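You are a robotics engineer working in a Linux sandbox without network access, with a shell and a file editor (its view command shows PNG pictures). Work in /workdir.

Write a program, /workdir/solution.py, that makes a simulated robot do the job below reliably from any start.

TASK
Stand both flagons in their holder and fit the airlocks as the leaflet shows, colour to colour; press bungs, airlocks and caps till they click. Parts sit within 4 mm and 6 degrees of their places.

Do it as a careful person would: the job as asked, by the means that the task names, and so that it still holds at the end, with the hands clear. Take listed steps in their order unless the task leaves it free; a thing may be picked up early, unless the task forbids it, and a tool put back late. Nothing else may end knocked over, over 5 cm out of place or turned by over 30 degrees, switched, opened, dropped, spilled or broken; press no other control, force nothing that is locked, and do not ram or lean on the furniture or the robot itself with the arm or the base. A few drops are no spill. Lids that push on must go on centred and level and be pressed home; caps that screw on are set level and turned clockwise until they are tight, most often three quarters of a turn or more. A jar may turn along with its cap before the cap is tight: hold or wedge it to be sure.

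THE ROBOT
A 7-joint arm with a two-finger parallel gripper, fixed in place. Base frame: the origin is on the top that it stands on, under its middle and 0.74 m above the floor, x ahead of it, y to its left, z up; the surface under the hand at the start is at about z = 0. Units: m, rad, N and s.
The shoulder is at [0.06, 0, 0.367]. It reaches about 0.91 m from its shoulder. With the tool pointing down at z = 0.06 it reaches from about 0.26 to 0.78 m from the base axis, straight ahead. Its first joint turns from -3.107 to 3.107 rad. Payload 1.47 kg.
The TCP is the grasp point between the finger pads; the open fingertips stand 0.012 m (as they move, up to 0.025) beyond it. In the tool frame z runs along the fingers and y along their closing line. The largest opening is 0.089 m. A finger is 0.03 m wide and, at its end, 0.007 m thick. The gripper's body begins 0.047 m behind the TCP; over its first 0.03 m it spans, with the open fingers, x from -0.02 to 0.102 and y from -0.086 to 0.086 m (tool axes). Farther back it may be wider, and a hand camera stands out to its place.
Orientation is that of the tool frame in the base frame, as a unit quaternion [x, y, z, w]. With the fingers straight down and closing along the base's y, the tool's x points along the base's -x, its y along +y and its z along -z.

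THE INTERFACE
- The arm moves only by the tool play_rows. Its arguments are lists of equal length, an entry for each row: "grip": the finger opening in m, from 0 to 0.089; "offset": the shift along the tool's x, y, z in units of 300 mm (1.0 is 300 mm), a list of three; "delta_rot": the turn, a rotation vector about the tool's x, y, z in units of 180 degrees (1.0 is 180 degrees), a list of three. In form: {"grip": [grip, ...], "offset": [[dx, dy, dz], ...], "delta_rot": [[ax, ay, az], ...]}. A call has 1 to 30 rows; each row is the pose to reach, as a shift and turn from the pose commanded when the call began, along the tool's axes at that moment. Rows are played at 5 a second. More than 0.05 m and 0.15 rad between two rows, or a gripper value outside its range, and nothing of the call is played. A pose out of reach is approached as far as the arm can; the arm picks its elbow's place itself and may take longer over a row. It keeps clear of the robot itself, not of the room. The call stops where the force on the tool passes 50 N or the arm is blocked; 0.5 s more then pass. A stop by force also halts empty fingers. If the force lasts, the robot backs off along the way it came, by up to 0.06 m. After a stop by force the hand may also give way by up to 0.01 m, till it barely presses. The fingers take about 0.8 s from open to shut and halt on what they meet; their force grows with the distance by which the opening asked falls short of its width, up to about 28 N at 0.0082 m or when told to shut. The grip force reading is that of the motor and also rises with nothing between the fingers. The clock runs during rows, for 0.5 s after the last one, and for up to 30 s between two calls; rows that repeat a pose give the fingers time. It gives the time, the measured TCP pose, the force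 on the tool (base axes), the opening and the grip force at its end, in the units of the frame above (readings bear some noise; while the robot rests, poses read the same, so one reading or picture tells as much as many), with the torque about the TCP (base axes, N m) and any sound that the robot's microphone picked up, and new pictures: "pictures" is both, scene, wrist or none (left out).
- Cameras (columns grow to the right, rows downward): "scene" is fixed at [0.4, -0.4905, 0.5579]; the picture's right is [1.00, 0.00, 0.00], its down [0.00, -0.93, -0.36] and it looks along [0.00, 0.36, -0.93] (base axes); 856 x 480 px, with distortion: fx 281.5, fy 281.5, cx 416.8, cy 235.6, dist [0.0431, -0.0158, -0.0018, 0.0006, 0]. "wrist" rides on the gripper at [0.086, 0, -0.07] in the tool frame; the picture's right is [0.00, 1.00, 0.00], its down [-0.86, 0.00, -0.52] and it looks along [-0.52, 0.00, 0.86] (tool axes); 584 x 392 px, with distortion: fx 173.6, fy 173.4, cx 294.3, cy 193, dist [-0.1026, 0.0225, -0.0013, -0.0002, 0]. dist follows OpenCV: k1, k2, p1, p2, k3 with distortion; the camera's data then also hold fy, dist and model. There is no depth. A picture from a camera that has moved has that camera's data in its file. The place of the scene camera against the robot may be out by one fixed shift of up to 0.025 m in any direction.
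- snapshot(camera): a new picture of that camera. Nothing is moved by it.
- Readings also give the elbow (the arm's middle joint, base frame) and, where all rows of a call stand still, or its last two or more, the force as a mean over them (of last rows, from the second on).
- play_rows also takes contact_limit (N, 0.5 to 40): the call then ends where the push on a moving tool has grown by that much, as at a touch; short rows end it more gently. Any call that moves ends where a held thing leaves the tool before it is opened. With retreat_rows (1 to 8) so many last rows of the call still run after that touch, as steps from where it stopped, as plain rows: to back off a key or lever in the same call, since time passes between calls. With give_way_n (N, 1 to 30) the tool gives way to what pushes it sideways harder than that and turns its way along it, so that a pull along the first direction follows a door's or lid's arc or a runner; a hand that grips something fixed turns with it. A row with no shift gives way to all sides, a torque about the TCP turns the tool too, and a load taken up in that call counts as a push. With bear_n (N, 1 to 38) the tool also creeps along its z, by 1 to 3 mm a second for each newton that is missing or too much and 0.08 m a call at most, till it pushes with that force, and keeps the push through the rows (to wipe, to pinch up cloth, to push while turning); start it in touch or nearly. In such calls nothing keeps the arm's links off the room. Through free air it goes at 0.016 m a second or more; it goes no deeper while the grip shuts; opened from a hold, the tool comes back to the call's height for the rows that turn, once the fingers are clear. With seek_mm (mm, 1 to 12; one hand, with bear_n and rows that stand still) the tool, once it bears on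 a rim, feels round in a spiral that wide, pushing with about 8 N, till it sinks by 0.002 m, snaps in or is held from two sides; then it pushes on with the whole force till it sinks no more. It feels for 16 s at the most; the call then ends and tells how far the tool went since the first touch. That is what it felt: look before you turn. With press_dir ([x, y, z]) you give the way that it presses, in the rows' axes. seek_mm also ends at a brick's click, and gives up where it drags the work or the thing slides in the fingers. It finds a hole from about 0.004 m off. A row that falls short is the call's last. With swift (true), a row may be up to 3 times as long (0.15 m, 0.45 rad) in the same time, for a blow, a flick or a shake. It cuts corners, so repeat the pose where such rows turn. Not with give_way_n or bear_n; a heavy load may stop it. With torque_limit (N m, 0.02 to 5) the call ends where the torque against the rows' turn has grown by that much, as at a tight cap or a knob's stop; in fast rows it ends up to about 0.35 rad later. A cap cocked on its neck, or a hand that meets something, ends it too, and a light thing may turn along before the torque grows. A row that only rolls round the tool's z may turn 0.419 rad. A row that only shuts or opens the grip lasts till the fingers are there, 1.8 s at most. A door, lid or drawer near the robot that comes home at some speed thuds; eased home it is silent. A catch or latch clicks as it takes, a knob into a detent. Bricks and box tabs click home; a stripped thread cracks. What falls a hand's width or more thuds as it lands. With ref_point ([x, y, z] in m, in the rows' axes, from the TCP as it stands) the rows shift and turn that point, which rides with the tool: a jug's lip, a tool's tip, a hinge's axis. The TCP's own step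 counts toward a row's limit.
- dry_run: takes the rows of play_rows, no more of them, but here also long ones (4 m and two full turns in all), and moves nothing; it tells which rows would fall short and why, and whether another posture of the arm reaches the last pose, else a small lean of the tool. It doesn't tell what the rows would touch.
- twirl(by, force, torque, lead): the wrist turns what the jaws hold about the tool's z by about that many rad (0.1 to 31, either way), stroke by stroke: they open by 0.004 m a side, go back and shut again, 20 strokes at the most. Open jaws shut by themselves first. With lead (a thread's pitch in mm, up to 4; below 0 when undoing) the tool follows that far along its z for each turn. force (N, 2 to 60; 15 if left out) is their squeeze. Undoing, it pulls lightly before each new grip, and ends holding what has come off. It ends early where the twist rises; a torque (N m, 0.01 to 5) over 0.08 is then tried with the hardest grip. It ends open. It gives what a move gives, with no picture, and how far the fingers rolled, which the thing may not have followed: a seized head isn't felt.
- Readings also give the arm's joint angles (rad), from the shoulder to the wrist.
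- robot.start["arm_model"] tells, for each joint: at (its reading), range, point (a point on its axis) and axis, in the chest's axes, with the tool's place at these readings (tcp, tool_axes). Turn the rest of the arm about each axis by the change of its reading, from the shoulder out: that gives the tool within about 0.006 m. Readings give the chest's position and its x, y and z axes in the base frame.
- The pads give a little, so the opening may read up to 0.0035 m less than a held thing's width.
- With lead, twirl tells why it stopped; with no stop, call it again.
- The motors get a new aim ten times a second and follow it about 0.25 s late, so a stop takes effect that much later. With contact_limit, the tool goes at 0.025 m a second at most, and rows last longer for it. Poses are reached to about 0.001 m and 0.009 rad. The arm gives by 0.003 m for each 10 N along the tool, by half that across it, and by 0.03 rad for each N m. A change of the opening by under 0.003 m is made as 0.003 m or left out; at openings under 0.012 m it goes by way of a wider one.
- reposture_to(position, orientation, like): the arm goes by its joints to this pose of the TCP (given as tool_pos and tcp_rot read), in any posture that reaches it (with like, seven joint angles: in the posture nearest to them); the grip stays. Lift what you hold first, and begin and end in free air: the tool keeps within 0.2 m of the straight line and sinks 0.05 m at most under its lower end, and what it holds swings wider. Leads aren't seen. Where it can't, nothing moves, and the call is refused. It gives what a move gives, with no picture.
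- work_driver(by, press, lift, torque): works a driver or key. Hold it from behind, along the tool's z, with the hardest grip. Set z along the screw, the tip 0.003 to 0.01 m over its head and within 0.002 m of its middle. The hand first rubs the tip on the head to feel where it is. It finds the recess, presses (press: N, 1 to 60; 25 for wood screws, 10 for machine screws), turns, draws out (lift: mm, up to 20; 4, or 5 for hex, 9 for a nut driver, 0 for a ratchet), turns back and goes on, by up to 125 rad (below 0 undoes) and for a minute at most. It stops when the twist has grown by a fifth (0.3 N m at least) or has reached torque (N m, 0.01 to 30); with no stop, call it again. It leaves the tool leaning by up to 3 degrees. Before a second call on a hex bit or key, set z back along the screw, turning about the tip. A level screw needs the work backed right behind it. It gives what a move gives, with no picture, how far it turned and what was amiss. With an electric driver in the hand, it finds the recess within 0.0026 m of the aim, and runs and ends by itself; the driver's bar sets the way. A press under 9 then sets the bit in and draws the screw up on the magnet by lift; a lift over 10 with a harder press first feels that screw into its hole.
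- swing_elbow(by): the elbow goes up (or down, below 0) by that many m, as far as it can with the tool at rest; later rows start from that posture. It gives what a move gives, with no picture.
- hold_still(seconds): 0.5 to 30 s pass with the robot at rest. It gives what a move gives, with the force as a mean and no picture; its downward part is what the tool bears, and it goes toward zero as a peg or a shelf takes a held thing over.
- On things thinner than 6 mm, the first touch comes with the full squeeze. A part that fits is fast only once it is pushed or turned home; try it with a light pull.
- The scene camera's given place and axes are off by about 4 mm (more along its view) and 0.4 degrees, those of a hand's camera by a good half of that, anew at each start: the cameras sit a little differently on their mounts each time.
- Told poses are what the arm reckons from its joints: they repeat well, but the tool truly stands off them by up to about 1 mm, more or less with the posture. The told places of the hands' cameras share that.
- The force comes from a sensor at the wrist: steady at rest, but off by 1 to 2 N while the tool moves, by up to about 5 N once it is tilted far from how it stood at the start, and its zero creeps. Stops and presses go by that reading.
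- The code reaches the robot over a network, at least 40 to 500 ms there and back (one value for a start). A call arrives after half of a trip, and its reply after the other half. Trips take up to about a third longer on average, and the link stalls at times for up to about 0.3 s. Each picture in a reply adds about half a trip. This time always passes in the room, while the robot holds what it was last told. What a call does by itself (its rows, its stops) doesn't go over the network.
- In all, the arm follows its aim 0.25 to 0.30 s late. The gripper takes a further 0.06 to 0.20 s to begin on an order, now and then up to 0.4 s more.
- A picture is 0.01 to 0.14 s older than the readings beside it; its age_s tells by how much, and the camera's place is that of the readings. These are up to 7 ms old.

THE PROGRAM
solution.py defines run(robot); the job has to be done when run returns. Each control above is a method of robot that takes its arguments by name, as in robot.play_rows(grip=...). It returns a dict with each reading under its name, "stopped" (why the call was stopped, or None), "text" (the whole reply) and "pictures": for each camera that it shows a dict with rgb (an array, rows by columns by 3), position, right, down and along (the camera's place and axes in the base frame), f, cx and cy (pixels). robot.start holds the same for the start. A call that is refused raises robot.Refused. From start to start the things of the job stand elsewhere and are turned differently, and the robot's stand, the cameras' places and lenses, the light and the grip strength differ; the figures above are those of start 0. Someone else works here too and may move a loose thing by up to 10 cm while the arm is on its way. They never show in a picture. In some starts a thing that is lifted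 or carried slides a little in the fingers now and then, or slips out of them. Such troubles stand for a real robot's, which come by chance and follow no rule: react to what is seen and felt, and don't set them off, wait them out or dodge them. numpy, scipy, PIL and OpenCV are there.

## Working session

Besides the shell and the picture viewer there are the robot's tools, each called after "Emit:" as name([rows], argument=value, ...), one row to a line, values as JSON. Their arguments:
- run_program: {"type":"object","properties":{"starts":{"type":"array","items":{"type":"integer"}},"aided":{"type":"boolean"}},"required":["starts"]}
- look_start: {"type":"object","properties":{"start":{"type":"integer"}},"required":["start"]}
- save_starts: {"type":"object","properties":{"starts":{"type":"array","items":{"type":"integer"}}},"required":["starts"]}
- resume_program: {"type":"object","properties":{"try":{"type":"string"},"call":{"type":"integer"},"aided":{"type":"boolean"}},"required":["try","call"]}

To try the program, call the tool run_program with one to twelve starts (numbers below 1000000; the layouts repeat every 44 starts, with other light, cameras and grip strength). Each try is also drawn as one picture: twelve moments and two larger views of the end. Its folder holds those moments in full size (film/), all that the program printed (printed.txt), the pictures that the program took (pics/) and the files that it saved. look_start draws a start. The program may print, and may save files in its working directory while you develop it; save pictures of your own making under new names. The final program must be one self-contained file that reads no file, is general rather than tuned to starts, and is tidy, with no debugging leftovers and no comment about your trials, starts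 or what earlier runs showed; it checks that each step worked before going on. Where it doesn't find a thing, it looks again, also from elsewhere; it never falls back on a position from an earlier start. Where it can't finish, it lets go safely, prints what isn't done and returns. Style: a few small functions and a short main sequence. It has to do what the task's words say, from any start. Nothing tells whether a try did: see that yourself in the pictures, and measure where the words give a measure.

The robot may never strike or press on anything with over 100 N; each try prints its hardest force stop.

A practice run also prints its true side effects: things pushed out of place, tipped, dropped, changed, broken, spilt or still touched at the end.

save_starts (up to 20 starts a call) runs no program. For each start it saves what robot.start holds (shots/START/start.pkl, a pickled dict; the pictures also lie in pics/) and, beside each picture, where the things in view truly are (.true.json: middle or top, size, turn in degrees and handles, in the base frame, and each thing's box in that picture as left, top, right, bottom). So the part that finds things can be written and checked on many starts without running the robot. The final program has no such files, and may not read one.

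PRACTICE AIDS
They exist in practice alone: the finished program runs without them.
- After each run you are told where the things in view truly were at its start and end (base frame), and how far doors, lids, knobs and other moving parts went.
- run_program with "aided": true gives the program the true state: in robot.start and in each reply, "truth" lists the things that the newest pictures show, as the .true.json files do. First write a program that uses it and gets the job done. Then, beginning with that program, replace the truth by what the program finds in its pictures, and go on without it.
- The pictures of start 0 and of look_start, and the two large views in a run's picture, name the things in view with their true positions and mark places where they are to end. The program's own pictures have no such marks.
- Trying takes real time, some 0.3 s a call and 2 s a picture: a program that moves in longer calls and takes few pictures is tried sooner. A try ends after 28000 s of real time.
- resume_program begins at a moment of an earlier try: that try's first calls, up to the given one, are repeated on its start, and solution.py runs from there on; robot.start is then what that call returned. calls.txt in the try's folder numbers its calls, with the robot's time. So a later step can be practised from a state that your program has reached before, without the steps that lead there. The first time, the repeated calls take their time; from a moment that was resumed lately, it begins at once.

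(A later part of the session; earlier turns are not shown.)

```bash
cd /workdir; cat src/e_cell.py src/d_arm.py; cat src/dev.py
```

```text
# ---------------------------------------------------------------- the workplace

STAND = [Box(np.array([-0.0075, 0.055, 0.08]), np.eye(3), (0.15, 0.18, 0.022)),
         Box(np.array([0.0, 0.0, 0.03]), np.eye(3), (0.13, 0.11, 0.03)), Post(np.array([-0.11, 0.18]), 0.033)]
COLUMN = Box(np.array([0.06, 0.0, 0.25]), np.eye(3), (0.07, 0.07, 0.2))
# Height of each part's foot when it is home, safely inside, and at the mouth that it enters. In the leaflet's order.
SEAT = {"flagon": BOARD, "bung": 0.133, "airlock": 0.140, "bell": 0.180, "cap": 0.206}
INSIDE = {"flagon": 0.021, "bung": 0.1395, "airlock": 0.1495, "bell": 0.196, "cap": 0.2105}
MOUTH = {"flagon": 0.031, "bung": 0.147, "airlock": 0.160, "bell": 0.214, "cap": 0.214}


class Cell:
    """What is known of the things on the table, and moves that keep clear of them."""

    def __init__(self, robot):
        self.arm, self.mount = Arm(robot), np.zeros(6)
        self.table = table_hue(robot.start["pictures"]["wrist"])
        self.parts = [Part(kind, colour) for kind in SEAT for colour in COLOURS]
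        self.rings, self.furniture, self.done, self.leads = {}, {}, [], []
        self.centre = self.frame = self.target = self.held = None
        self.luck, self.setbacks = np.random.default_rng(0), 0

    def spots(self, along, back, step):
        """A grid on the table between bounds counted from the holder: towards the red ring, and towards the leaflet."""
        return self.centre + lattice(*np.c_[np.transpose([along, back]), (0, 0)], step) @ self.frame.T

    def others(self, part):
        return [other for other in self.parts if other is not part and other.foot is not None]

    def things(self, part):
        """All that is in the way of the part."""
        return [*STAND, *self.furniture.values(), *self.rings.values(), *self.others(part)]

    def stack(self, colour):
        return [self.rings[colour]] + [part for part in self.done if part.colour == colour]

    def base(self, part):
        """What the part goes into, of what has been put together so far."""
        return [below for below in self.stack(part.colour) if below.kind not in ("bell", part.kind)][-1]

    def seat(self, part):
        """The part where it belongs."""
        return replace(part, foot=self.base(part).top * (1, 1, 0) + UP * SEAT[part.kind], axis=UP)

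    def seated(self, part):
        return (part.foot is not None and part.axis[2] > 0.994
                and np.linalg.norm(part.foot - self.seat(part).foot) < 0.005)

    def look(self):
        arm = self.arm
        arm.stay(pictures="wrist")
        picture = dict(arm.reply["pictures"]["wrist"], position=arm.position + arm.rotation @ CAMERA)
        view = View(picture, self.table, self.mount)
        view.cover[int(view.picture["cy"]) + 100:] = 1
        if "block" in self.furniture:
            view = view.without([self.furniture["block"].top()], under=0.03)
        return view.without([arm.position + block @ arm.rotation.T for block in finger_blocks(arm.gap)])

    def clearance(self, joints, gaps, load=None, ignore=(), extra=(), skim=False):
        """For each posture: the least room left round the arm, the hand and a load given in the tool frame.

        With skim, the fingers and the load only have to stay above the table."""
        position, rotation, places, _ = self.arm.forward(joints)
        near = np.vstack([block for gap in gaps for block in finger_blocks(gap)] + ([load.hoops()] if load else []))
        flange, shares = position - 0.2 * rotation[:, :, 2], np.linspace(0, 1, 5)[:, None]
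        links = [first[:, None] + shares * (second - first)[:, None]
                 for first, second in pairwise([flange, places[:, 6], places[:, 4], places[:, 3]])]
        points = np.concatenate([position[:, None] + np.vstack([near, HAND]) @ rotation.transpose(0, 2, 1), *links], 1)
        girth = np.tile(np.r_[np.zeros(len(near)), np.full(len(HAND), 0.012), np.full(15, 0.07)], (len(joints), 1))
        room = points[..., 2] - girth
        if skim:
            room[:, :len(near)] = np.sign(room[:, :len(near)] - 0.0005)
        for thing in [*self.things(None), *extra]:
            if thing not in ignore:
                close = np.linalg.norm(points - thing.heart, axis=2) < 0.15 + girth if isinstance(thing, Part) else ...
                room[close] = np.minimum(room[close], thing.distance(points[close]) - girth[close])
        return np.minimum(room.min(1), (COLUMN.distance(points) - girth)[:, :-10].min(1))

    def rate(self, positions, rotations, gaps, heights=(0,), **options):
        """A cost for each pose and those at these heights over it, which grows near obstacles and the joints' limits.

        Returns the joint angles at the last height, and the costs."""
        arm, worst = self.arm, np.zeros(len(positions))
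        for height in heights:
            joints, slack = arm.inverse(positions + away(rotations) * height, rotations)
            room, alive = np.zeros(len(joints)), (slack > 0) & np.isfinite(worst)
            if alive.any():
                room[alive] = self.clearance(joints[alive], gaps, skim=True, **options)
            cost = 12 * ramp(room, 0.025, 0) ** 3 + 4 * ramp(slack, 0.6, -0.1) ** 2
            worst = np.maximum(worst, np.where(room > 0.001, cost, np.inf))
        variety = 0.8 * self.setbacks * self.luck.random(len(worst))
        return joints, worst + 0.2 * abs(joints - arm.joints).max(1) + variety

    def waypoints(self, goal):
        """The present posture, the goal, and clear ones to pass through: over those two, or high with the hand down."""
        arm, ends = self.arm, np.array([self.arm.joints, goal])
        end, rise, out = combinations((0, 1), (0.05, 0.12, 0.2, 0.3), (0, 0.08, -0.08))
        positions, rotations = arm.forward(ends[end])[:2]
        raised, slack = arm.inverse(positions + np.outer(rise, UP) + unit(positions * (1, 1, 0)) * out[:, None],
                                    rotations, ends[end])
        high = [(first, 0.2, 0, elbow, 0, np.pi - 0.2 - elbow, last)
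                for first, elbow, last in product(np.linspace(*ends[:, 0], 3), (1.8, 1.3), ends[:, 6])]
        between = np.vstack([raised[slack > 0], high])
        return np.vstack([ends, between[self.clearance(between, [arm.gap], self.held) > 0.015]])

    def risk(self, first, second):
        """A cost for going straight between two postures, which grows near obstacles and where a flagon is tilted."""
        span = np.linalg.norm((second - first) * LEVERS)
        travelled = np.linspace(0, span, int(span / 0.012) + 3)
        line = first + np.outer(travelled / (span + 1e-9), second - first)
        room, ups = self.clearance(line, [self.arm.gap], self.held), self.arm.forward(line)[1][:, 2]
        if room.min() < min(0.004, room[0], room[-1]) - 0.002 or ups[:, 2].max() > max(0.1, *ups[[0, -1], 2]) + 0.05:
            return np.inf
        wanted = np.minimum(np.minimum(room[0] + 0.2 * travelled, room[-1] + 0.2 * (span - travelled)), 0.03)
        spills = self.held and self.held.kind == "flagon"
        tilts = np.arccos(np.clip(ups @ self.held.axis, -1, 1)) if spills else np.zeros(2)
        excess = np.maximum([(wanted - room).max(), 0.03 - room[-1], tilts.max() - tilts[[0, -1]].max() - 0.15], 0)
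        return excess @ (80, 10, 4)

    def route(self, goal):
        """Postures on the cheapest way from here to the goal, in short steps, or none if there is no way."""
        nodes, checked = self.waypoints(goal), set()
        costs = np.linalg.norm((nodes[:, None] - nodes) * LEVERS, axis=2) + 0.1
        while True:
            following, path = dijkstra(costs, indices=1, return_predecessors=True)[1], [0]
            while path[-1] not in (1, -9999):
                path.append(following[path[-1]])
            if path[-1] != 1:
                return []
            if checked >= set(pairwise(path)):
                break
            for first, second in set(pairwise(path)) - checked:
                costs[second, first] += self.risk(nodes[first], nodes[second])
                checked.add((first, second))
        return [step for first, second in pairwise(nodes[path])
                for step in np.linspace(first, second, int(np.max(abs(second - first) / STRIDES)) + 2)[1:]]

    def travel(self, joints, cost):
        """Go to the cheapest of these postures that the arm can get to, and tell which one that is."""
        for index in np.argsort(cost)[:min(6, np.isfinite(cost).sum())]:
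            if (way := self.route(joints[index])) and all(self.arm.reposture(step) for step in way):
                return index
        raise Trouble("there is no clear way for the arm")

    def look_at(self, target, distance, side, lean=0.0):
        """Take a picture of the target, from about this distance and side, and with about this lean of the hand."""
        sides, leans, stretches = combinations(around(16), (0, 0.3, -0.25, 0.6), (1, 1.3))
        across = np.cross(-UP, sides)
        rotations = tool_frames(np.tile(-UP, (len(sides), 1)), across) @ turn(np.outer(-leans, (0, 1, 0)))
        positions = target - rotations @ CAMERA - rotations @ SIGHT * distance * stretches[:, None]
        joints, cost = self.rate(positions, rotations, [self.arm.gap], load=self.held)
        self.travel(joints, cost + 2 * (1 - sides @ side) + (2 + 8 * lean) * abs(leans - lean) + 4 * (stretches - 1))
        return self.look()

    def set_holder(self, yellow, red):
        self.rings = {"yellow": yellow, "red": red}
        self.centre, along = (yellow.foot + red.foot) / 2 * (1, 1, 0), unit(red.foot - yellow.foot)
        self.frame = np.column_stack([along, np.cross(UP, along), UP])
        self.furniture.update(board=Box(self.centre, self.frame, (0.122, 0.05, BOARD)),
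                              wall=Box(self.centre + 0.94 * self.frame[:, 1], self.frame, (2, 0.5, 2)),
                              leaflet=leaflet_box(self.centre + 0.19 * self.frame[:, 1], self.frame, 0.9))


# ---------------------------------------------------------------- the arm

WIDE, EMPTY, REACH = 0.089, 0.008, 0.98
CAMERA, SIGHT = np.array([0.086, 0, -0.07]), unit(np.array([-0.36, 0, 0.93]))
HAND = np.vstack([lattice((-0.02, -0.05, -0.07), (0.035, 0.05, -0.052), 0.025),
                  lattice((-0.06, -0.05, -0.15), (0.04, 0.05, -0.08), 0.035),
                  lattice((0.05, -0.012, -0.12), (0.097, 0.012, -0.066), 0.025)])
# For each joint: about how far the hand goes for a turn of one radian, and the most that it turns in one move.
LEVERS, STRIDES = np.array([0.5, 0.5, 0.3, 0.4, 0.25, 0.25, 0.1]), np.array([0.7, 0.5, 0.6, 0.6, 0.7, 0.6, 1.4])


def tool_frames(pointing, closing):
    return np.stack([np.cross(closing, pointing), closing, pointing], -1)


def away(rotations):
    """The steepest way up that keeps a thing between the fingers."""
    closing = rotations[..., 1]
    return unit(UP - closing * closing[..., 2:])


class Arm:
    """The robot's calls, its last readings and its kinematics."""

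    def __init__(self, robot):
        self.robot, self.reply, self.opening, self.clicked = robot, robot.start, WIDE, False
        self.model = {name: np.array(value) for name, value in robot.start["arm_model"].items()}
        self.low, self.high = self.model["range"].T.copy()
        self.low[3] = 0.6

    position = property(lambda self: np.array(self.reply["tool_pos"]))
    rotation = property(lambda self: Rotation.from_quat(self.reply["tcp_rot"]).as_matrix())
    joints = property(lambda self: np.array(self.reply["joint angles"]))
    gap = property(lambda self: self.reply["finger_gap"])
    force = property(lambda self: np.array(self.reply["ft_force"]))

    def call(self, control, **arguments):
        self.reply = control(**arguments)
        self.clicked |= any("heard" in line and "snap" in line for line in self.reply["text"].splitlines())
        return self.reply["stopped"]

    def shift(self, way, step=0.02, rotation=np.eye(3), **options):
        """Move straight by this way, and turn by this rotation, both in base axes. Returns why it stopped."""
        offset, twist = way @ self.rotation, Rotation.from_matrix(rotation).as_rotvec() @ self.rotation
        rows = int(np.clip(np.ceil(max(np.linalg.norm(offset) / step, np.linalg.norm(twist) / 0.08)), 1, 30))
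        shares = np.arange(1, rows + 1)[:, None] / rows
        return self.call(self.robot.play_rows, grip=[self.opening] * rows, offset=(shares * offset / 0.3).tolist(),
                         delta_rot=(shares * twist / np.pi).tolist(), **options)

    def stay(self, rows=1, **options):
        still = [[0, 0, 0]] * rows
        return self.call(self.robot.play_rows, grip=[self.opening] * rows, offset=still, delta_rot=still, **options)

    def grip(self, opening):
        self.opening = float(np.clip(opening, 0, WIDE))
        self.stay(2)

    def reposture(self, joints):
        """Go to these joint angles, and tell if the robot was willing to."""
        position, rotation = (item[0] for item in self.forward(joints[None])[:2])
        try:
            stopped = self.call(self.robot.reposture_to, position=position.tolist(), like=joints.tolist(),
                                orientation=Rotation.from_matrix(rotation).as_quat().tolist())
        except self.robot.Refused:
            return False
        if stopped:
            raise Trouble(f"the arm was stopped on its way ({stopped})")
        return True

    def forward(self, joints):
        """For each set of joint angles: the tool's position and rotation, and each joint's place and axis."""
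        rotation = np.tile(np.eye(3), (len(joints), 1, 1))
        origin, places, axes = np.array(self.robot.start["chest position"]), [], []
        for angle, point, axis in zip((joints - self.model["at"]).T, self.model["point"], self.model["axis"]):
            places.append(origin + rotation @ point)
            axes.append(rotation @ axis)
            rotation = rotation @ turn(np.outer(angle, axis))
            origin = places[-1] - rotation @ point
        return (origin + rotation @ self.model["tcp"], rotation @ self.model["tool_axes"].T,
                np.stack(places, 1), np.stack(axes, 1))

    def inverse(self, positions, rotations, joints=None):
        """Joint angles for these poses, with the elbow up unless others are given to start from.

        Also returns how far the joints are from their limits, which is negative where a pose can't be taken."""
        if joints is None:
            wrists = positions - 0.2 * rotations[:, :, 2] - self.model["point"][0]
            joints = np.tile([0, 0.2, 0, 1.6, 0, 1.35, 0], (len(positions), 1))
            joints[:, 0] = np.arctan2(wrists[:, 1], wrists[:, 0])
            rest = self.forward(joints)[1].transpose(0, 2, 1) @ rotations
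            joints[:, 6] = np.arctan2(rest[:, 1, 0] - rest[:, 0, 1], rest[:, 0, 0] + rest[:, 1, 1])
        for _ in range(25):
            reached, turned, places, axes = self.forward(joints)
            twist = Rotation.from_matrix(rotations @ turned.transpose(0, 2, 1)).as_rotvec()
            miss = np.c_[positions - reached, 0.3 * twist]
            effect = np.concatenate([np.cross(axes, reached[:, None] - places), 0.3 * axes], 2)
            effect[:, 2] = 0
            damped = effect.transpose(0, 2, 1) @ effect + 1e-4 * np.eye(6)
            step = (effect @ np.linalg.solve(damped, miss[..., None]))[..., 0]
            joints = joints + step * np.minimum(1, 0.4 / (abs(step).max(1, keepdims=True) + 1e-9))
            joints[:, 6] = (joints[:, 6] + np.pi) % (2 * np.pi) - np.pi
            joints[:, :6] = np.clip(joints[:, :6], self.low[:6], self.high[:6])
        slack = np.minimum(joints - self.low, self.high - joints).min(1) - 0.1
        return joints, np.where(np.linalg.norm(miss, axis=1) < 0.001, slack, -1)




import pickle as _pk, time as _tm, sys as _sys
np.set_printoptions(precision=1,suppress=True,linewidth=200)
_LOG=[]; _TR=[]; _S={}
def _tags(n=3,skip=2):
    f=_sys._getframe(skip); tag=[]
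    while f and len(tag)<n:
        if not f.f_code.co_name.startswith(('_','<')): tag.append(f.f_code.co_name)
        f=f.f_back
    return tag
def _say(*a): _TR.append(' '.join(str(x) for x in a))
def _truth(r):
    t=r.get('truth') or []; return t.get('things',t) if isinstance(t,dict) else t
_LEN=dict(flagon=.135,bung=.027,airlock=.074,bell=.032,cap=.011)
def _err(p):
    X=[x for x in _S.get('truth',[]) if x['name'].split()[-1]==p.kind and (p.kind=='bell' or (x['name'][0]=='r')==(p.colour=='red'))]
    if not X: return ''
    c=p.at(_LEN[p.kind]/2); x=min(X,key=lambda x:np.linalg.norm(c-x['centre'])); return f"err {(c-x['centre'])*1e3} truetilt {x['tilt']}"
_look=Cell.look
def _look2(self):
    v=_look(self); r=self.arm.reply; _S['truth']=_truth(r); _S['cell']=self
    ok,png=cv2.imencode('.png',v.picture['rgb'],[cv2.IMWRITE_PNG_COMPRESSION,1])
    _say('LOOK',len(_LOG),*_tags(2))
    _LOG.append(dict(pic={k:x for k,x in v.picture.items() if k!='rgb'},png=png,p=self.arm.position,R=self.arm.rotation,gap=self.arm.gap,q=self.arm.joints,truth=r.get('truth'),t=r['time_s'],mount=self.mount.copy(),table=self.table,tag=_tags(),
        held=self.held and dict(vars(self.held)),parts=[{k:copy(x) for k,x in vars(p).items()} for p in self.parts],done=[self.parts.index(p) for p in self.done],centre=self.centre,frame=self.frame,furniture=dict(self.furniture) and {k:dict(vars(x)) for k,x in self.furniture.items()}))
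    return v
Cell.look=_look2
_call=Arm.call
def _call2(self,control,**k):
    _S['n']=_S.get('n',0)+1
    try: s=_call(self,control,**k)
    except self.robot.Refused as e:
        _say(' ',_S['n'],*_tags(3),'REFUSED',str(e)[:60],np.round(k.get('like',0),2).tolist(),np.round(self.joints,2).tolist()); raise
    if 'pictures' not in k:
        extra=[l for l in self.reply['text'].splitlines() if any(w in l for w in ('heard','went since','sank','short'))]
        _say(' ',_S['n'],*_tags(2),'p',self.position*1e3,'F',self.force,'gap %.1f'%(self.gap*1e3),s or '',*extra,*([np.round(self.joints,2).tolist()] if 'like' in k else []))
    return s
Arm.call=_call2
def _wrap(name,show):
    f=globals()[name]
    def _g(*a,**k):
        try: r=f(*a,**k)
        except Trouble as t:
            _say('!!',name,t); raise
        m=show(r,*a)
        if m: _say(name,m)
        return r
    globals()[name]=_g
_wrap('refine',lambda r,views,p,*a: (len(views)<5 or r>1) and f'{p} n{len(views)} {r:.1f} foot {p.foot*1e3} tilt {np.degrees(np.arccos(np.clip(p.axis[2],-1,1))):.1f} {_err(p)}')
_wrap('choose_grip',lambda r,cell,p,*a: f'{p} '+(f'lean {np.degrees(r[0].lean):.0f} flip {r[0].flip} low {r[0].low} play {r[0].play} cost {r[3].min():.1f}' if r else 'none'))
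_wrap('sight_load',lambda r,cell,*a: f'{load_pose(cell).foot*1e3} {load_pose(cell).axis*57.3} {_err(load_pose(cell))}')
for _n in ('pick','insert','press','nudge'): _wrap(_n,lambda r,cell,p,*a: f'{p} ok')
for _n in ('inspect','search'): _wrap(_n,lambda r,cell,p,*a: f'{p} ok {p.foot*1e3} {p.axis} {_err(p)}')
_wrap('align',lambda r,views,P,*a: _tags(1,3)[0] in ('shows_seated','sight_mouth','find_on_stack') and f'{P[0]} {r:.2f} {P[0].foot*1e3}')
_wrap('put_down',lambda r,cell: 'ok')
_wrap('fit',lambda *a: None)
_wrap('hollowness',lambda r,*a: '%.2f'%r)
_wrap('lightness',lambda r,*a: _tags(1,3)[0]=='shows_seated' and '%.2f %.2f'%(np.median(r),np.percentile(r,20)))
_wrap('sight_mouth',lambda r,cell,*a: f'{cell.base(cell.held).foot*1e3} {_err(cell.base(cell.held)) if cell.held.kind!="flagon" else ""}')
_run=run
def run(robot):
    _LOG.clear(); _TR.clear(); _S.clear(); t=_tm.time(); c=_tm.process_time()
    try: _run(robot)
    finally:
        _say('real %.0f cpu %.0f'%(_tm.time()-t,_tm.process_time()-c))
        _pk.dump(_LOG,open('log.pkl','wb')); open('trace.txt','w').write('\n'.join(_TR)+'\n')
```

```bash
cd /workdir; cat src/b_vision.py src/c_fit.py
```

```text
# ---------------------------------------------------------------- seeing

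def ramp(values, start, end):
    return np.clip((values - start) / (end - start), 0, 1)


def hues(rgb):
    """Redness, yellowness and brightness, as logarithms."""
    red, green, blue = np.moveaxis(np.log(cv2.GaussianBlur(rgb.astype(np.float32), (0, 0), 0.5) + 4), -1, 0)
    return np.stack([red - green, green - blue, (red + green + blue) / 3], -1)


def table_hue(picture):
    """A first guess at the table's colour."""
    values = hues(picture["rgb"]).reshape(-1, 3)
    return np.median(values[((values > (0.05, 0.08, 3.3)) & (values < (0.35, 0.35, 5.2))).all(1)], 0)


def material_maps(rgb, table):
    """How much each pixel looks like each material, judged against the colour of the table."""
    hue = hues(rgb)
    redness, yellowness, light = np.moveaxis(hue - table, -1, 0)
    warmth, not_green = redness - yellowness, ramp(redness, -0.35, -0.2)
    red, yellow = ramp(warmth, 0.19, 0.35), ramp(warmth, -0.17, -0.35) * not_green
    pale = ramp(redness - 0.08 * ramp(light, 0.15, 1.15), -0.055, -0.115)
    glass = pale * ramp(light, -0.45, -0.15) * ramp(warmth, -0.35, -0.17)
    return dict(hue=hue, light=light, red=red, yellow=yellow, glass=glass,
                white=glass * ramp(light, -0.05, 0.35), bright=glass * ramp(light, 0.4, 0.65),
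                dark=ramp(light - cv2.blur(cv2.dilate(light, np.ones((9, 9))), (5, 5)), -0.2, -0.6),
                brown=ramp(redness, 0.065, 0.145) * (1 - red) * (1 - yellow),
                wood=ramp(yellowness, 0.035, 0.105) * (1 - yellow),
                reddish=ramp(warmth, 0.08, 0.23), yellowish=ramp(warmth, -0.09, -0.24) * not_green)


class View:
    """A picture and its camera. cover tells for each pixel the height under which nothing can be seen there."""

    def __init__(self, picture, table, mount):
        self.picture, self.mount = picture, mount
        self.rgb, self.maps = picture["rgb"].astype(np.float32), material_maps(picture["rgb"], table)
        self.cover = np.pad(np.full(np.subtract(self.rgb.shape[:2], 8), -1.0), 4, constant_values=1)

    def camera(self):
        """The camera's place and axes, corrected for how it sits on its mount."""
        axes = np.column_stack([self.picture[name] for name in ("right", "down", "along")])
        return self.picture["position"] + axes @ self.mount[:3], axes @ turn(self.mount[3:])

    def pixels(self, points):
        (eye, axes), lens = self.camera(), self.picture
        x, y, z = np.moveaxis((points - eye) @ axes, -1, 0)
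        z = np.maximum(z, 0.4 * np.hypot(x, y) + 1e-6)
        x, y = x / z, y / z
        (k1, k2, p1, p2, k3), r = lens["dist"], x * x + y * y
        gain = 1 + r * (k1 + r * (k2 + r * k3))
        return np.stack([lens["cx"] + lens["f"] * (x * gain + 2 * p1 * x * y + p2 * (r + 2 * x * x)),
                         lens["cy"] + lens["fy"] * (y * gain + 2 * p2 * x * y + p1 * (r + 2 * y * y))], -1)

    def without(self, blocks, under=1):
        """The same view with whatever these blocks of points cover left out, up to this height."""
        view, cover = copy(self), np.full_like(self.cover, -1)
        for block in blocks:
            hull = cv2.convexHull(self.pixels(block).round().astype(np.int32))
            cv2.fillConvexPoly(cover, hull, under)
            cv2.polylines(cover, [hull], True, under, 5)
        view.cover = np.maximum(self.cover, cover)
        return view

    def read(self, material, points):
        """How much the material shows at these points, and whether they are in sight."""
        height, width = self.cover.shape
        u, v = np.moveaxis(np.clip(self.pixels(points) + 0.5, 0, (width - 1, height - 1)).astype(int), -1, 0)
        return self.maps[material][v, u], points[..., 2] > self.cover[v, u]


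def shade(material, colour):
    shades = {"tint": ("yellow", "red"), "tinge": ("yellowish", "reddish"), "brew": ("yellow", "brown")}
    return shades[material][COLOURS.index(colour)] if material in shades else material


def agreement(views, probes):
    """Score from 0 to 1 for each guess. probes(view) yields: material, if it should show, points, their weight."""
    total = count = 0
    for view in views:
        eye, rows = view.camera()[0], []
        for material, wanted, points, weight in probes(view):
            value, seen = view.read(material, points)
            seen = seen * (weight / np.linalg.norm(points[:, 0] - eye, axis=-1))[:, None]
            rows.append(((seen * (value if wanted else 1 - value)).mean(1), seen.mean(1)))
        total, count = total + np.array(rows)[:, 0], count + np.array(rows)[:, 1]
    return np.exp(np.log((total + 0.05) / (count + 0.2)).mean(0))


def showing(views, material, points):
    return agreement(views, lambda view: [(material, True, points[:, None], 1)])


def best_pose(views, probes, spots, angles):
    """Score, spot and turn with which the probes (material, if it should show, points) fit the pictures best."""
    best = 0, None, None
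    for rotation in turn(np.outer(angles, UP)) if len(spots) else ():
        scores = agreement(views, lambda view: [(material, wanted, spots[:, None] + points @ rotation.T, 1)
                                                for material, wanted, points in probes])
        if scores.max() > best[0]:
            best = scores.max(), spots[scores.argmax()], rotation
    return best


@cache
def stencil(kind, samples=24):
    """For each material: points seen on it and just beside it, from every ten degrees off the axis."""
    bands = opaque(kind)
    length, radius = max(band[1] for band in bands), max(band[2] for band in bands)
    half = np.hypot(length / 2, radius) + 8
    line, step = np.linspace(-half, half, 56, retstep=True)
    grid = np.stack(np.meshgrid(line, line, -line, indexing="ij"), -1)
    groups = {(band[5], wanted): (np.zeros((19, samples, 3)), np.zeros(19))
              for band in bands for wanted in (True, False) if wanted or band[5] not in ("dark", "glass")}
    for index, angle in enumerate(np.radians(np.arange(0, 181, 10))):
        cube = (grid @ turn([0, -angle, 0]) + UP * length / 2) * MM
        inside = band_distances(bands, cube) <= 0
        gap, nearest = distance_transform_edt(~inside.any((2, 3)), step, return_indices=True)
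        depth = inside.any(3).argmax(2)[tuple(nearest)]
        rows, columns = np.indices(depth.shape)
        names = np.array([band[5] for band in bands])[inside[rows, columns, depth].argmax(2)][tuple(nearest)]
        for (material, wanted), (points, weight) in groups.items():
            region = (names == material) & ((gap == 0) if wanted else (gap > 2) & (gap < 4 + 1.5 * step))
            found = cube[rows, columns, depth][region]
            if len(found) > 3:
                points[index], weight[index] = found[np.linspace(0, len(found) - 1, samples).astype(int)], 1
    return groups


def match(views, part, feet, axes, every=1):
    """How well each of these poses of the part agrees with the colours in the pictures."""
    def probes(view):
        toward = unit(view.camera()[0] - feet - axes * HEART[part.kind][0] * MM)
        index = np.round(np.degrees(np.arccos(np.clip((toward * axes).sum(1), -1, 1))) / 10).astype(int)
        frames = basis(axes, toward)
        for (material, wanted), (points, weight) in stencil(part.kind).items():
            yield (shade(material, part.colour), wanted, feet[:, None] + points[index, every // 2::every] @ frames,
                   weight[index])
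    return agreement(views, probes)


def likeness(views, part):
    return match(views, part, part.foot[None], part.axis[None])[0]


def steepest(views, part):
    return max(views, key=lambda view: unit(view.camera()[0] - part.top) @ part.axis)


def lightness(view, part, height, radii):
    """Lightness on these circles round the part's axis, in a row for each spoke."""
    return view.read("light", part.at(height) + around(24)[:, None] @ basis(part.axis) * np.reshape(radii, (-1, 1)))[0]


def hollowness(views, part):
    """How much a rim stands out round a darker middle at the top of a bell or cap. Middling if the top isn't seen."""
    view, radius = steepest(views, part), BANDS[part.kind][0][2] * MM
    if unit(view.camera()[0] - part.top) @ part.axis < 0.3:
        return 0.15
    rim = lightness(view, part, part.length, np.linspace(radius - 0.003, radius, 7)).max(1)
    return np.percentile(rim, 25) - lightness(view, part, part.length, radius / 2).mean()


def resting(kind, axis):
    """Height of the part's foot over whatever it rests on."""
    sine = np.sqrt(np.maximum(1 - axis[..., 2] ** 2, 0))
    return np.max([radius * sine - height * axis[..., 2] for low, high, below, above, *_ in BANDS[kind]
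                   for height, radius in ((low, below), (high, above))], 0) * MM


def grounded(kind, feet, axes):
    """The feet, raised where the part would reach under the table."""
    return feet + UP * np.maximum(resting(kind, axes) - feet[..., 2], 0)[..., None]


def candidates(views, part, spots, stances, count=5, possible=lambda hearts, floor: True):
    """The best separate poses of the part, with its heart over these spots, in these stances (axis, floor)."""
    height, material = HEART[part.kind]
    radius, least = {"ring": (0.041, 0.5), "flagon": (0.03, 0.2), "bell": (0, 0.25)}.get(part.kind, (0, 0.5))
    core = around(6 if radius else 1) * radius

    @cache
    def seeds(level, floor):
        hearts = spots * (1, 1, 0) + UP * (floor + level)
        score = agreement(views, lambda view: [(shade(material, part.colour), True, hearts[:, None] + core, 1)])
        return hearts[(score > least) & possible(hearts, floor)]

    feet = [seeds(round(resting(part.kind, axis) + axis[2] * height * MM, 3), floor) - axis * height * MM
            for axis, floor in stances]
    axes = np.repeat([axis for axis, _ in stances], [len(group) for group in feet], 0)
    feet, found = np.vstack(feet), []
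    batches = np.array_split(np.arange(len(feet)), len(feet) // 5000 + 1)
    likely = np.argsort(-np.concatenate([match(views, part, feet[batch], axes[batch], 6) for batch in batches]))[:1000]
    feet, axes = feet[likely], axes[likely]
    scores = match(views, part, feet, axes)
    while len(found) < count and scores.max(initial=0) > 0.3:
        found.append(replace(part, foot=feet[scores.argmax()], axis=axes[scores.argmax()]))
        scores[(np.linalg.norm(feet + axes * height * MM - found[-1].heart, axis=1) < 0.025)] = 0
    return found


def outline(part, eye):
    """The part's edges that show from the eye: points counted from its foot, directions, the band on each side."""
    bands, frame = opaque(part.kind), basis(part.axis, eye - part.foot)
    local, length = frame @ (eye - part.foot), max(band[1] for band in bands)
    walls = [band for band in bands if band[5] != "dark"]
    corners = [(band[2], height, band[5]) for band in walls for height in band[:2]]
    circles = {corner[:2] for corner in corners if corners.count(corner) == 1}
    circles |= {(band[4], height) for band in walls for height in band[:2] if band[4] and height in (0, length)}
    pieces = []
    for radius, height in sorted(circles):
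        spokes = around(int(12 + 1.2 * radius))
        pieces.append(np.c_[(spokes * radius + UP * height) * MM, np.cross(UP, spokes)])
    for (low, high, radius, *_), side in product(walls, (1, -1)):
        if radius * MM < local[0]:
            spoke = heading(side * np.arccos(radius * MM / local[0]))
            pieces += [np.r_[(spoke * radius + UP * height) * MM, UP][None] for height in np.arange(low + 1, high, 2.5)]
    points, tangents = np.hsplit(np.vstack(pieces), 2)
    rays, depths = unit(points - local), np.arange(-70, 70, 1.5)[:, None] * MM
    free = band_distances(bands, points[:, None] + rays[:, None] * depths[:46]).min((1, 2)) > -0.3 * MM
    points, tangents, rays = points[free], tangents[free], rays[free]
    beside = points[:, None] + unit(np.cross(rays, tangents))[:, None] * [[-MM], [MM]]
    hits = band_distances(bands, beside[:, :, None] + rays[:, None, None] * depths).reshape(len(rays), 2, -1) < 0.4 * MM
    return points @ frame, tangents @ frame, np.where(hits.any(2), hits.argmax(2) % len(bands), -1)


def nearest_edges(view, part, points, tangents, sides, reach):
    """For each point: the pixel of a fitting edge near it, the direction across that edge, and how clear it is."""
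    pixels = view.pixels(points)
    along = unit(view.pixels(points + 0.1 * MM * tangents) - pixels)
    across, steps = along[:, ::-1] * (-1, 1), np.arange(-reach - 2, reach + 2.1, 0.25)
    lines = pixels[:, None] + across[:, None] * steps[:, None]

    def sample(image, shift=0.0):
        return cv2.remap(image, (lines + shift * along[:, None]).astype(np.float32), None, cv2.INTER_CUBIC)

    shown = np.clip([sample(view.maps[shade(band[5], part.colour)]) for band in opaque(part.kind)], 0, 1)
    shown = shown[np.where(sides < 0, sides[:, ::-1], sides), np.arange(len(points))[:, None]]
    shown = np.where(sides[..., None] < 0, 1 - shown, shown)
    fitting = 0.15 + shown[:, 0, :-14] * shown[:, 1, 14:]
    colours = sample(view.rgb, -0.7) + sample(view.rgb) + sample(view.rgb, 0.7)
    slope = np.linalg.norm(gaussian_filter1d(colours, 2.5, axis=1, order=1), axis=2)
    before, here, after = slope[:, 6:-8], slope[:, 7:-7], slope[:, 8:-6]
    steps = steps[7:-7] + np.clip(0.125 * (before - after) / np.minimum(before - 2 * here + after, -1e-9), -0.2, 0.2)
    strength = ((here >= before) & (here > after)) * fitting * here ** 2 / (here ** 2 + 60)
    best = np.arange(len(points)), (strength * here ** 0.5 * np.exp(-(steps / reach) ** 2)).argmax(1)
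    return pixels + across * steps[best][:, None], across, strength[best]


def align(views, parts, leeway, calibrate=False):
    """Shift and tilt the parts till their outlines lie on edges in the pictures; returns the share that does.

    leeway tells how far heart and axis may plausibly go along the base's axes."""
    firsts, mount = [replace(part) for part in parts], views[0].mount
    scale = np.r_[np.tile(leeway, len(parts)), [0.006] * 3 * calibrate, [0.01] * 3 * calibrate]
    changes = np.zeros(len(scale))

    def misfits(changes):
        steps = (changes * scale).reshape(-1, 2, 3)
        if calibrate:
            mount[:] = steps[-1].ravel()
        for part, first, (shift, lean) in zip(parts, firsts, steps):
            part.axis = unit(first.axis + lean)
            part.foot = grounded(part.kind, part.foot + first.heart + shift - part.heart, part.axis)
        return [((view.pixels(part.foot + points @ swing(axis, part.axis).T) - pixels) * across).sum(1)
                for view, part, axis, points, pixels, across, _ in marks]

    def costs(changes):
        return np.concatenate([changes] + [misfit / np.hypot(1, misfit * 2 / reach) * mark[-1] * 0.5
                                           for misfit, mark in zip(misfits(changes), marks)])

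    for reach in (6, 4, 2.5, 1.5):
        marks = []
        for view, part in product(views, parts):
            points, tangents, sides = outline(part, view.camera()[0])
            seen = view.read("dark", part.foot + points)[1]
            if seen.sum() > 10:
                marks.append((view, part, part.axis, points[seen], *nearest_edges(
                    view, part, part.foot + points[seen], tangents[seen], sides[seen], reach)))
        if not marks:
            return 0.0
        changes = least_squares(costs, changes, ftol=1e-3, max_nfev=10).x
        left = misfits(changes)
    return np.mean(np.concatenate([(abs(misfit) < 0.7) * mark[-1] for misfit, mark in zip(left, marks)]))


def polish(views, part, leeway):
    """Try poses round the part's present one, and keep the one that fits the colours best."""
    noise = np.random.default_rng(0).normal(size=(5, 120, 2, 3)) * np.reshape(leeway, (2, 3))
    noise[:, 0] = 0
    for steps, size in zip(noise, (1, 0.7, 0.45, 0.25, 0.12)):
        axes = unit(part.axis + size * steps[:, 1])
        feet = grounded(part.kind, part.heart + size * steps[:, 0] - axes * HEART[part.kind][0] * MM, axes)
        best = match(views, part, feet, axes).argmax()
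        part.foot, part.axis = feet[best], axes[best]


FIXED = 1e-5
STANDING = (0.006, 0.006, FIXED, FIXED, FIXED, FIXED)
LYING = (0.006, 0.006, FIXED, 0.15, 0.15, FIXED)
FREE = (0.006, 0.006, 0.004, 0.15, 0.15, 0.15)
SURE = {"flagon": 0.08, "bung": 0.25, "airlock": 0.18, "bell": 0.32, "cap": 0.28}


def refine(views, part, leeway=None, roam=True):
    """Bring the part's pose into line with the pictures, and tell how well they show it there: over 1 is enough."""
    leeway = leeway or (STANDING if abs(part.axis[2]) > 0.9999 else FREE)
    if roam:
        polish(views, part, leeway)
    return align(views, [part], leeway) * likeness(views, part) / SURE[part.kind]
```

```bash
cd /workdir; cat src/a_shapes.py; cat ed.py build.sh mkres.py logs.py show.py zoom.py sm.py
```

```text
"""Stand two flagons in their holder, then fit each with its bung, airlock, bell and cap."""
from contextlib import suppress
from copy import copy
from dataclasses import dataclass, replace
from functools import cache
from itertools import pairwise, product

import cv2
import numpy as np
from scipy.ndimage import distance_transform_edt, gaussian_filter1d
from scipy.optimize import least_squares
from scipy.sparse.csgraph import dijkstra
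from scipy.spatial import KDTree
from scipy.spatial.transform import Rotation

MM = 0.001
UP = np.array([0.0, 0.0, 1.0])
COLOURS = ("yellow", "red")

# Every part is round. A band is: from height, to height, outer radius at those two, inner radius (mm), material.
BANDS = {
    "ring": [(0, 18.5, 45, 45, 37.5, "tint")],
    "tower": [(0, 110, 44, 44, 0, "clear"), (110, 215, 30, 30, 0, "clear")],
    "flagon": [(0, 85, 36, 36, 33, "clear"), (85, 105, 36, 19.5, 15.5, "clear"), (4, 78, 31.5, 31.5, 0, "brew"),
               (110, 120, 20.1, 20.1, 15.5, "tint"), (120, 135, 19.5, 19.5, 15.5, "glass")],
    "bung": [(0, 14, 13.2, 13.2, 5, "tint"), (14, 27, 18.6, 18.6, 5, "tint"), (1, 26, 5, 5, 0, "dark")],
    "airlock": [(0, 20, 4.5, 4.5, 0, "white"), (20, 31, 7, 7, 0, "tinge"), (31, 36, 17, 17, 0, "tinge"),
                (36, 74, 17, 17, 14, "white")],
    "bell": [(0, 28, 11, 11, 9, "white"), (28, 30.2, 11, 11, 0, "white")],
    "cap": [(0, 8, 20.6, 20.6, 17.5, "tint"), (8, 11, 20.6, 20.6, 0, "tint")],
}
BANDS["neck"] = BANDS["flagon"][3:]
# A point on each part's axis that shows one material from every side: its height (mm) and that material.
HEART = {"ring": (16, "tint"), "flagon": (45, "brew"), "bung": (20, "tint"), "airlock": (55, "white"),
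         "bell": (16, "white"), "cap": (6, "tint"), "tower": (100, "clear"), "neck": (115, "tint")}
BOARD, RING_SPACING = 0.012, 0.124


class Trouble(Exception):
    """A step did not work."""


# ---------------------------------------------------------------- geometry

def unit(vectors):
    return vectors / (np.linalg.norm(vectors, axis=-1, keepdims=True) + 1e-12)


def turn(vectors):
    return Rotation.from_rotvec(vectors).as_matrix()


def heading(angles):
    return np.stack([np.cos(angles), np.sin(angles), np.zeros_like(angles)], -1)


def around(count):
    return heading(np.arange(count) * 2 * np.pi / count)


def swing(source, target):
    """The smallest turn that takes one direction onto another."""
    normal = np.cross(source, target)
    angle = np.arctan2(np.linalg.norm(normal, axis=-1), np.sum(source * target, -1))
    return turn(unit(normal) * angle[..., None])


def basis(axis, toward=(0.8, 0.5, 0.33)):
    """Rows: two directions across the axis, the first on the given side, and the axis."""
    side = unit(np.cross(axis, toward))
    return np.stack([np.cross(side, axis), side, axis], -2)


def joined(pairs):
    return [np.concatenate(items) for items in zip(*pairs)]


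def combinations(*choices):
    return [np.array(values) for values in zip(*product(*choices))]


def outside(excess):
    """Signed distance from a shape, given by how far a point exceeds each of its bounds."""
    return np.linalg.norm(np.maximum(excess, 0), axis=-1) + np.minimum(excess.max(-1), 0)


def band_distances(bands, points):
    low, high, below, above, bore = np.array([band[:5] for band in bands]).T * MM
    radius, height = np.hypot(points[..., :1], points[..., 1:2]), points[..., 2:]
    wall = below + (above - below) * np.clip((height - low) / (high - low), 0, 1)
    return outside(np.stack([np.maximum(radius - wall, np.where(bore > 0, bore - radius, -1)),
                             np.maximum(low - height, height - high)], -1))


def opaque(kind):
    return [band for band in BANDS[kind] if band[5] != "clear"]


@dataclass(eq=False)
class Part:
    kind: str
    colour: str
    foot: np.ndarray = None
    axis: np.ndarray = None

    def __str__(self):
        return f"{self.colour} {self.kind}"

    def at(self, height):
        return self.foot + self.axis * height

    length = property(lambda self: max(band[1] for band in BANDS[self.kind]) * MM)
    heart = property(lambda self: self.at(HEART[self.kind][0] * MM))
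    top = property(lambda self: self.at(self.length))
    stands = property(lambda self: bool(self.axis[2] > 0.8))
    lies = property(lambda self: bool(abs(self.axis[2]) <= 0.8))

    def reversed(self):
        return replace(self, foot=self.top, axis=-self.axis)

    def distance(self, points):
        return band_distances(BANDS[self.kind], (points - self.foot) @ basis(self.axis).T).min(-1)

    def hoops(self):
        """Points round both ends of each band."""
        circles = [around(16) * radius + UP * height for low, high, below, above, *_ in BANDS[self.kind]
                   for height, radius in ((low, below), (high, above))]
        return self.foot + np.vstack(circles) @ basis(self.axis) * MM

    def moved(self, position, rotation):
        return replace(self, foot=position + rotation @ self.foot, axis=rotation @ self.axis)


@dataclass(eq=False)
class Box:
    centre: np.ndarray
    rotation: np.ndarray
    half: tuple

    def distance(self, points):
        return outside(abs((points - self.centre) @ self.rotation) - self.half)

    def top(self):
        return self.centre + lattice(np.multiply(self.half, (-1, -1, 1)), self.half, 0.03) @ self.rotation.T


@dataclass(eq=False)
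class Post:
    place: np.ndarray
    radius: float

    def distance(self, points):
        return np.linalg.norm(points[..., :2] - self.place, axis=-1) - self.radius


class Clutter:
    """Low things of unknown shape, which cover these spots of the table."""

    def __init__(self, spots):
        self.tree = KDTree(spots[:, :2])

    def distance(self, points):
        return outside(np.stack([self.tree.query(points[..., :2])[0] - 0.004, points[..., 2] - 0.018], -1))


def fingertip(gap):
    """How far the fingertips stand beyond the TCP at this opening."""
    return np.sqrt(0.055 ** 2 - (gap / 2 - 0.009) ** 2) - 0.030


def lattice(low, high, step):
    lines = [np.linspace(a, b, int(np.ceil(abs(b - a) / step)) + 1) for a, b in zip(low, high)]
    return np.stack(np.meshgrid(*lines), -1).reshape(-1, 3)


def finger_blocks(gap):
    """Points of the tips, pads and links of both fingers, in the tool frame."""
    tip, face = fingertip(gap), gap / 2
    blocks = [lattice((-0.015, face, tip - 0.018), (0.015, face + 0.008, tip), 0.01),
              lattice((-0.015, face, tip - 0.042), (0.015, face + 0.016, tip - 0.018), 0.016),
              lattice((-0.018, face, -0.06), (0.018, face + 0.04, tip - 0.045), 0.02)]
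    return [block * (1, side, 1) for block in blocks for side in (1, -1)]


def sub(f,a,b):
    f='src/'+[x for x in __import__('os').listdir('src') if x.startswith(f+'_') or x==f+'.py'][0]
    s=open(f).read(); assert s.count(a)==1,(f,a,s.count(a)); open(f,'w').write(s.replace(a,b))
def between(f,a,b,new):
    f='src/'+[x for x in __import__('os').listdir('src') if x.startswith(f+'_') or x==f+'.py'][0]
    s=open(f).read(); i=s.index(a); j=s.index(b,i) if b else len(s); open(f,'w').write(s[:i]+new+s[j:])
#!/bin/sh
cd /workdir; cat src/[a-z]_*.py > prog.py
if [ "$1" = final ]; then cp prog.py solution.py; elif [ -n "$1" ]; then cat prog.py src/$1.py src/dev.py > solution.py; else cat prog.py src/dev.py > solution.py; fi
python3 -c "import solution"
"mkres.py run start look: src/exp9.py restores the Cell of that look and goes on with the job"
from logs import *
import sys,base64
run,s,i=map(int,sys.argv[1:4]); L=load(run,s); d=L[i]
st={k:d[k] for k in ('table','mount','centre','frame','parts','done','furniture')}
open('src/exp9.py','w').write(f'''
def _restore(robot):
    import pickle,base64
    d=pickle.loads(base64.b64decode({base64.b64encode(pickle.dumps(st))!r}))
    cell=Cell(robot); cell.table=d['table']; cell.mount=d['mount']; cell.arm.opening=cell.arm.gap
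    cell.set_holder(*[Part('ring',c,d['centre']+d['frame']@[s*.062,0,.012],UP) for c,s in zip(COLOURS,(-1,1))])
    cell.parts=[Part(**p) for p in d['parts']]; cell.done=[cell.parts[k] for k in d['done']]
    for k,x in d['furniture'].items():
        if 'tree' in x: o=Clutter.__new__(Clutter); o.tree=x['tree']
        else: o=Box(**x)
        cell.furniture[k]=o
    return cell
def run(robot):
    cell=_restore(robot)
'''+''.join('    '+l+'\n' for l in sys.argv[4].split(';;')))
for l in open(f'runs/{run:03d}_start{s}/calls.txt'):
    w=l.split()
    if w and w[0].isdigit() and abs(float(w[1])-d['t'])<.11: print('resume at call',w[0])
import pickle,glob,cv2,numpy as np
import prog
from prog import *
from mont import mont
np.set_printoptions(precision=3,suppress=True,linewidth=200)
BLOCK=True
def load(run,start):
    return rebalance(pickle.load(open(f'runs/{run:03d}_start{start}/log.pkl','rb')),run<43)
def rebalance(L,do=True):
    I=[i for i,d in enumerate(L) if d['tag'][-1]=='overview'][:8]
    if do and I:
        d=L[I[0]]; c=Cell.__new__(Cell); c.centre,c.frame=d['centre'],d['frame']; balance(c,[view(L[i]) for i in I])
        for d in L: d['table']=c.table
    return L
def starts(run): return sorted(int(f.split('start')[1].split('/')[0]) for f in glob.glob(f'runs/{run:03d}_start*/log.pkl'))
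def view(d,mount=None):
    v=View(dict(d['pic'],rgb=cv2.imdecode(d['png'],1)),d['table'],d['mount'] if mount is None else mount)
    v=v.without([d['p']+b@d['R'].T for b in finger_blocks(d['gap'])]); v.cover[int(v.picture['cy'])+100:]=1
    if BLOCK and 'block' in (d['furniture'] or {}): v=v.without([Box(**d['furniture']['block']).top()],under=.03)
    return v
LEN=dict(flagon=.135,bung=.027,airlock=.074,bell=.032,cap=.011)
def truths(L):
    T={}
    for d in L:
        t=d['truth'] or []; t=t.get('things',t) if isinstance(t,dict) else t
        for x in t:
            n=x['name']; k=n.split()[-1]; c='red' if n[0]=='r' else 'yellow'
            T[(k,c if k!='bell' else tuple(x['centre']))]=x
    return T
def true_of(T,p):
    c=p.at(LEN[p.kind]/2); X=[x for (k,col),x in T.items() if k==p.kind and (k=='bell' or col==p.colour)]
    if not X: return None,np.full(3,np.nan)
    x=min(X,key=lambda x:np.linalg.norm(c-x['centre'])); return x,(c-x['centre'])*1e3
def crop(v,parts,c,half=50,S=400,mask=True):
    u,w=v.pixels(c); k=S/(2*half); A=np.array([[k,0,S/2-k*u],[0,k,S/2-k*w]])
    im=v.picture['rgb'].copy()
    if mask: im[v.cover>0]=im[v.cover>0]//2+np.uint8([0,40,40])
    im=cv2.warpAffine(im,A,(S,S),flags=cv2.INTER_CUBIC)[:,:,::-1].copy()
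    for p in parts:
        for x,y in v.pixels(p.foot+outline(p,v.camera()[0])[0]): cv2.circle(im,(int((k*(x-u)+S/2)*16),int((k*(y-w)+S/2)*16)),12,(255,255,0),-1,cv2.LINE_AA,4)
    return im
def rings_of(d):
    return [Part('ring',c,d['centre']+d['frame']@[s*.062,0,.012],UP) for c,s in zip(COLOURS,(-1,1))]
def cell_at(run,s,i):
    from fake import Fake
    L=load(run,s); d=L[i]; r=Fake(s%44); cell=Cell(r); r.arm=cell.arm; cell.table=d['table']; cell.mount=d['mount']
    cell.set_holder(*rings_of(d)); cell.parts=[Part(**p) for p in d['parts']]; cell.done=[cell.parts[k] for k in d['done']]
    for k,x in d['furniture'].items():
        if 'tree' in x: o=Clutter.__new__(Clutter); o.tree=x['tree']
        else: o=Box(**x)
        cell.furniture[k]=o
    cell.held=d['held'] and Part(**d['held'])
    r.r=dict(r.r,tool_pos=d['p'],tcp_rot=Rotation.from_matrix(d['R']).as_quat(),finger_gap=d['gap'],**{'joint angles':d['q']}); cell.arm.reply=r.r
    return cell,L
"show.py run start idx... : looks with overlays of known parts / held"
from logs import *
import sys
run,s=int(sys.argv[1]),int(sys.argv[2]); L=load(run,s); ims=[]
for i in map(int,sys.argv[3:]):
    d=L[i]; v=view(d); P=[Part(**p) for p in d['parts'] if p['foot'] is not None]
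    if d['held']: P.append(Part(**d['held']).moved(d['p'],d['R']))
    im=v.picture['rgb'].copy(); k=1.4
    im=cv2.resize(im[:330,:,::-1],None,fx=k,fy=k,interpolation=cv2.INTER_CUBIC)
    for p in P:
        try: O=v.pixels(p.foot+outline(p,v.camera()[0])[0][::2])
        except Exception: continue
        for x,y in O: cv2.circle(im,(int(((x+.5)*k-.5)*16),int(((y+.5)*k-.5)*16)),10,(255,255,0),-1,cv2.LINE_AA,4)
    cv2.putText(im,f"{i} {d['tag'][0]}",(5,20),0,.6,(255,0,255),2); ims.append(im)
cv2.imwrite('v/a.jpg',mont(ims,2),[cv2.IMWRITE_JPEG_QUALITY,90])
"zoom.py run start idx... : crops around current part with overlays"
from logs import *
import sys
def current(d):
    if d['held']: return Part(**d['held']).moved(d['p'],d['R'])
    P=[Part(**p) for p in d['parts'] if p['foot'] is not None]
    return min(P,key=lambda p:np.linalg.norm(p.top-d['p']))
if __name__=='__main__':
    run,s=int(sys.argv[1]),int(sys.argv[2]); L=load(run,s); ims=[]
    for i in map(int,sys.argv[3:]):
        d=L[i]; v=view(d); p=current(d); im=crop(v,[p],p.heart,85,510); cv2.putText(im,f"{i} {d['tag'][0]}",(5,20),0,.6,(255,0,255),2); ims.append(im)
    cv2.imwrite('v/a.jpg',mont(ims,3),[cv2.IMWRITE_JPEG_QUALITY,90])
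"sm.py run [start..]: summary of setbacks and end state"
from logs import *
import sys,re
run=int(sys.argv[1])
for s in map(int,sys.argv[2:]) if sys.argv[2:] else starts(run):
    D=f'runs/{run:03d}_start{s}/'; tr=open(D+'trace.txt').read().splitlines(); L=load(run,s)
    print('==',s,tr[-1],'looks',len(L),'seeks',sum('went since' in l or 'let_in' in l and 'stay' in l for l in tr),'aside',sum(l.startswith('put_down') for l in tr),'snapF',[int(float(re.search(r'F \[.*\s(\S+?)\s*\] gap',l)[1])) for l in tr if 'snap' in l])
    for l in open(D+'printed.txt').read().splitlines():
        if not l.startswith('Both'): print('  ',l[:150])
    T={}
    for d in L:
        for x in d['truth'] or []:
            if x['centre'][2]>.07 and d['centre'] is not None and np.linalg.norm((x['centre']-d['centre'])[:2])<.08 and x['name'].split()[-1] in LEN: T[x['name'].split()[-1],(x['centre']-d['centre'])@d['frame'][:,0]>0]=x
    for side in (False,True):
        if ('flagon',side) in T: f=np.array(T['flagon',side]['centre']); print('   ',*['%s %.0f/%d/%.0f'%(k[:3],np.linalg.norm((T[k,side]['centre']-f)[:2])*1e3,T[k,side]['tilt'],T[k,side]['centre'][2]*1e3) for k in LEN if (k,side) in T])
```

```bash
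cd /workdir; d=runs/044_start112904; head -3 $d/calls.txt | cut -c1-300; grep -n -i "left the tool\|thud" $d/calls.txt | cut -c1-300; ls $d/pics | tail -6; cat $d/pics/$(ls $d/pics | grep json | tail -1) | head -c 900; python3 -c "print(112904%44, 572898%44, 405566%44, 545915%44)"
```

```text
1 1.5 s play_rows
2 2.5 s play_rows
3 5.2 s reposture_to
635_wrist.json
635_wrist.png
639_wrist.json
639_wrist.png
641_wrist.json
641_wrist.png
{"position": [0.074, -0.8316, 0.1711], "right": [-0.9999, 0.0161, -0.0014], "down": [0.016, 0.9985, 0.0528], "along": [0.0022, 0.0527, -0.9986], "f": 173.6, "cx": 294.3, "cy": 193.0, "fy": 173.4, "dist": [-0.1026, 0.0225, -0.0013, -0.0002, 0], "model": "radial", "age_s": 0.105}0 18 18 7
```

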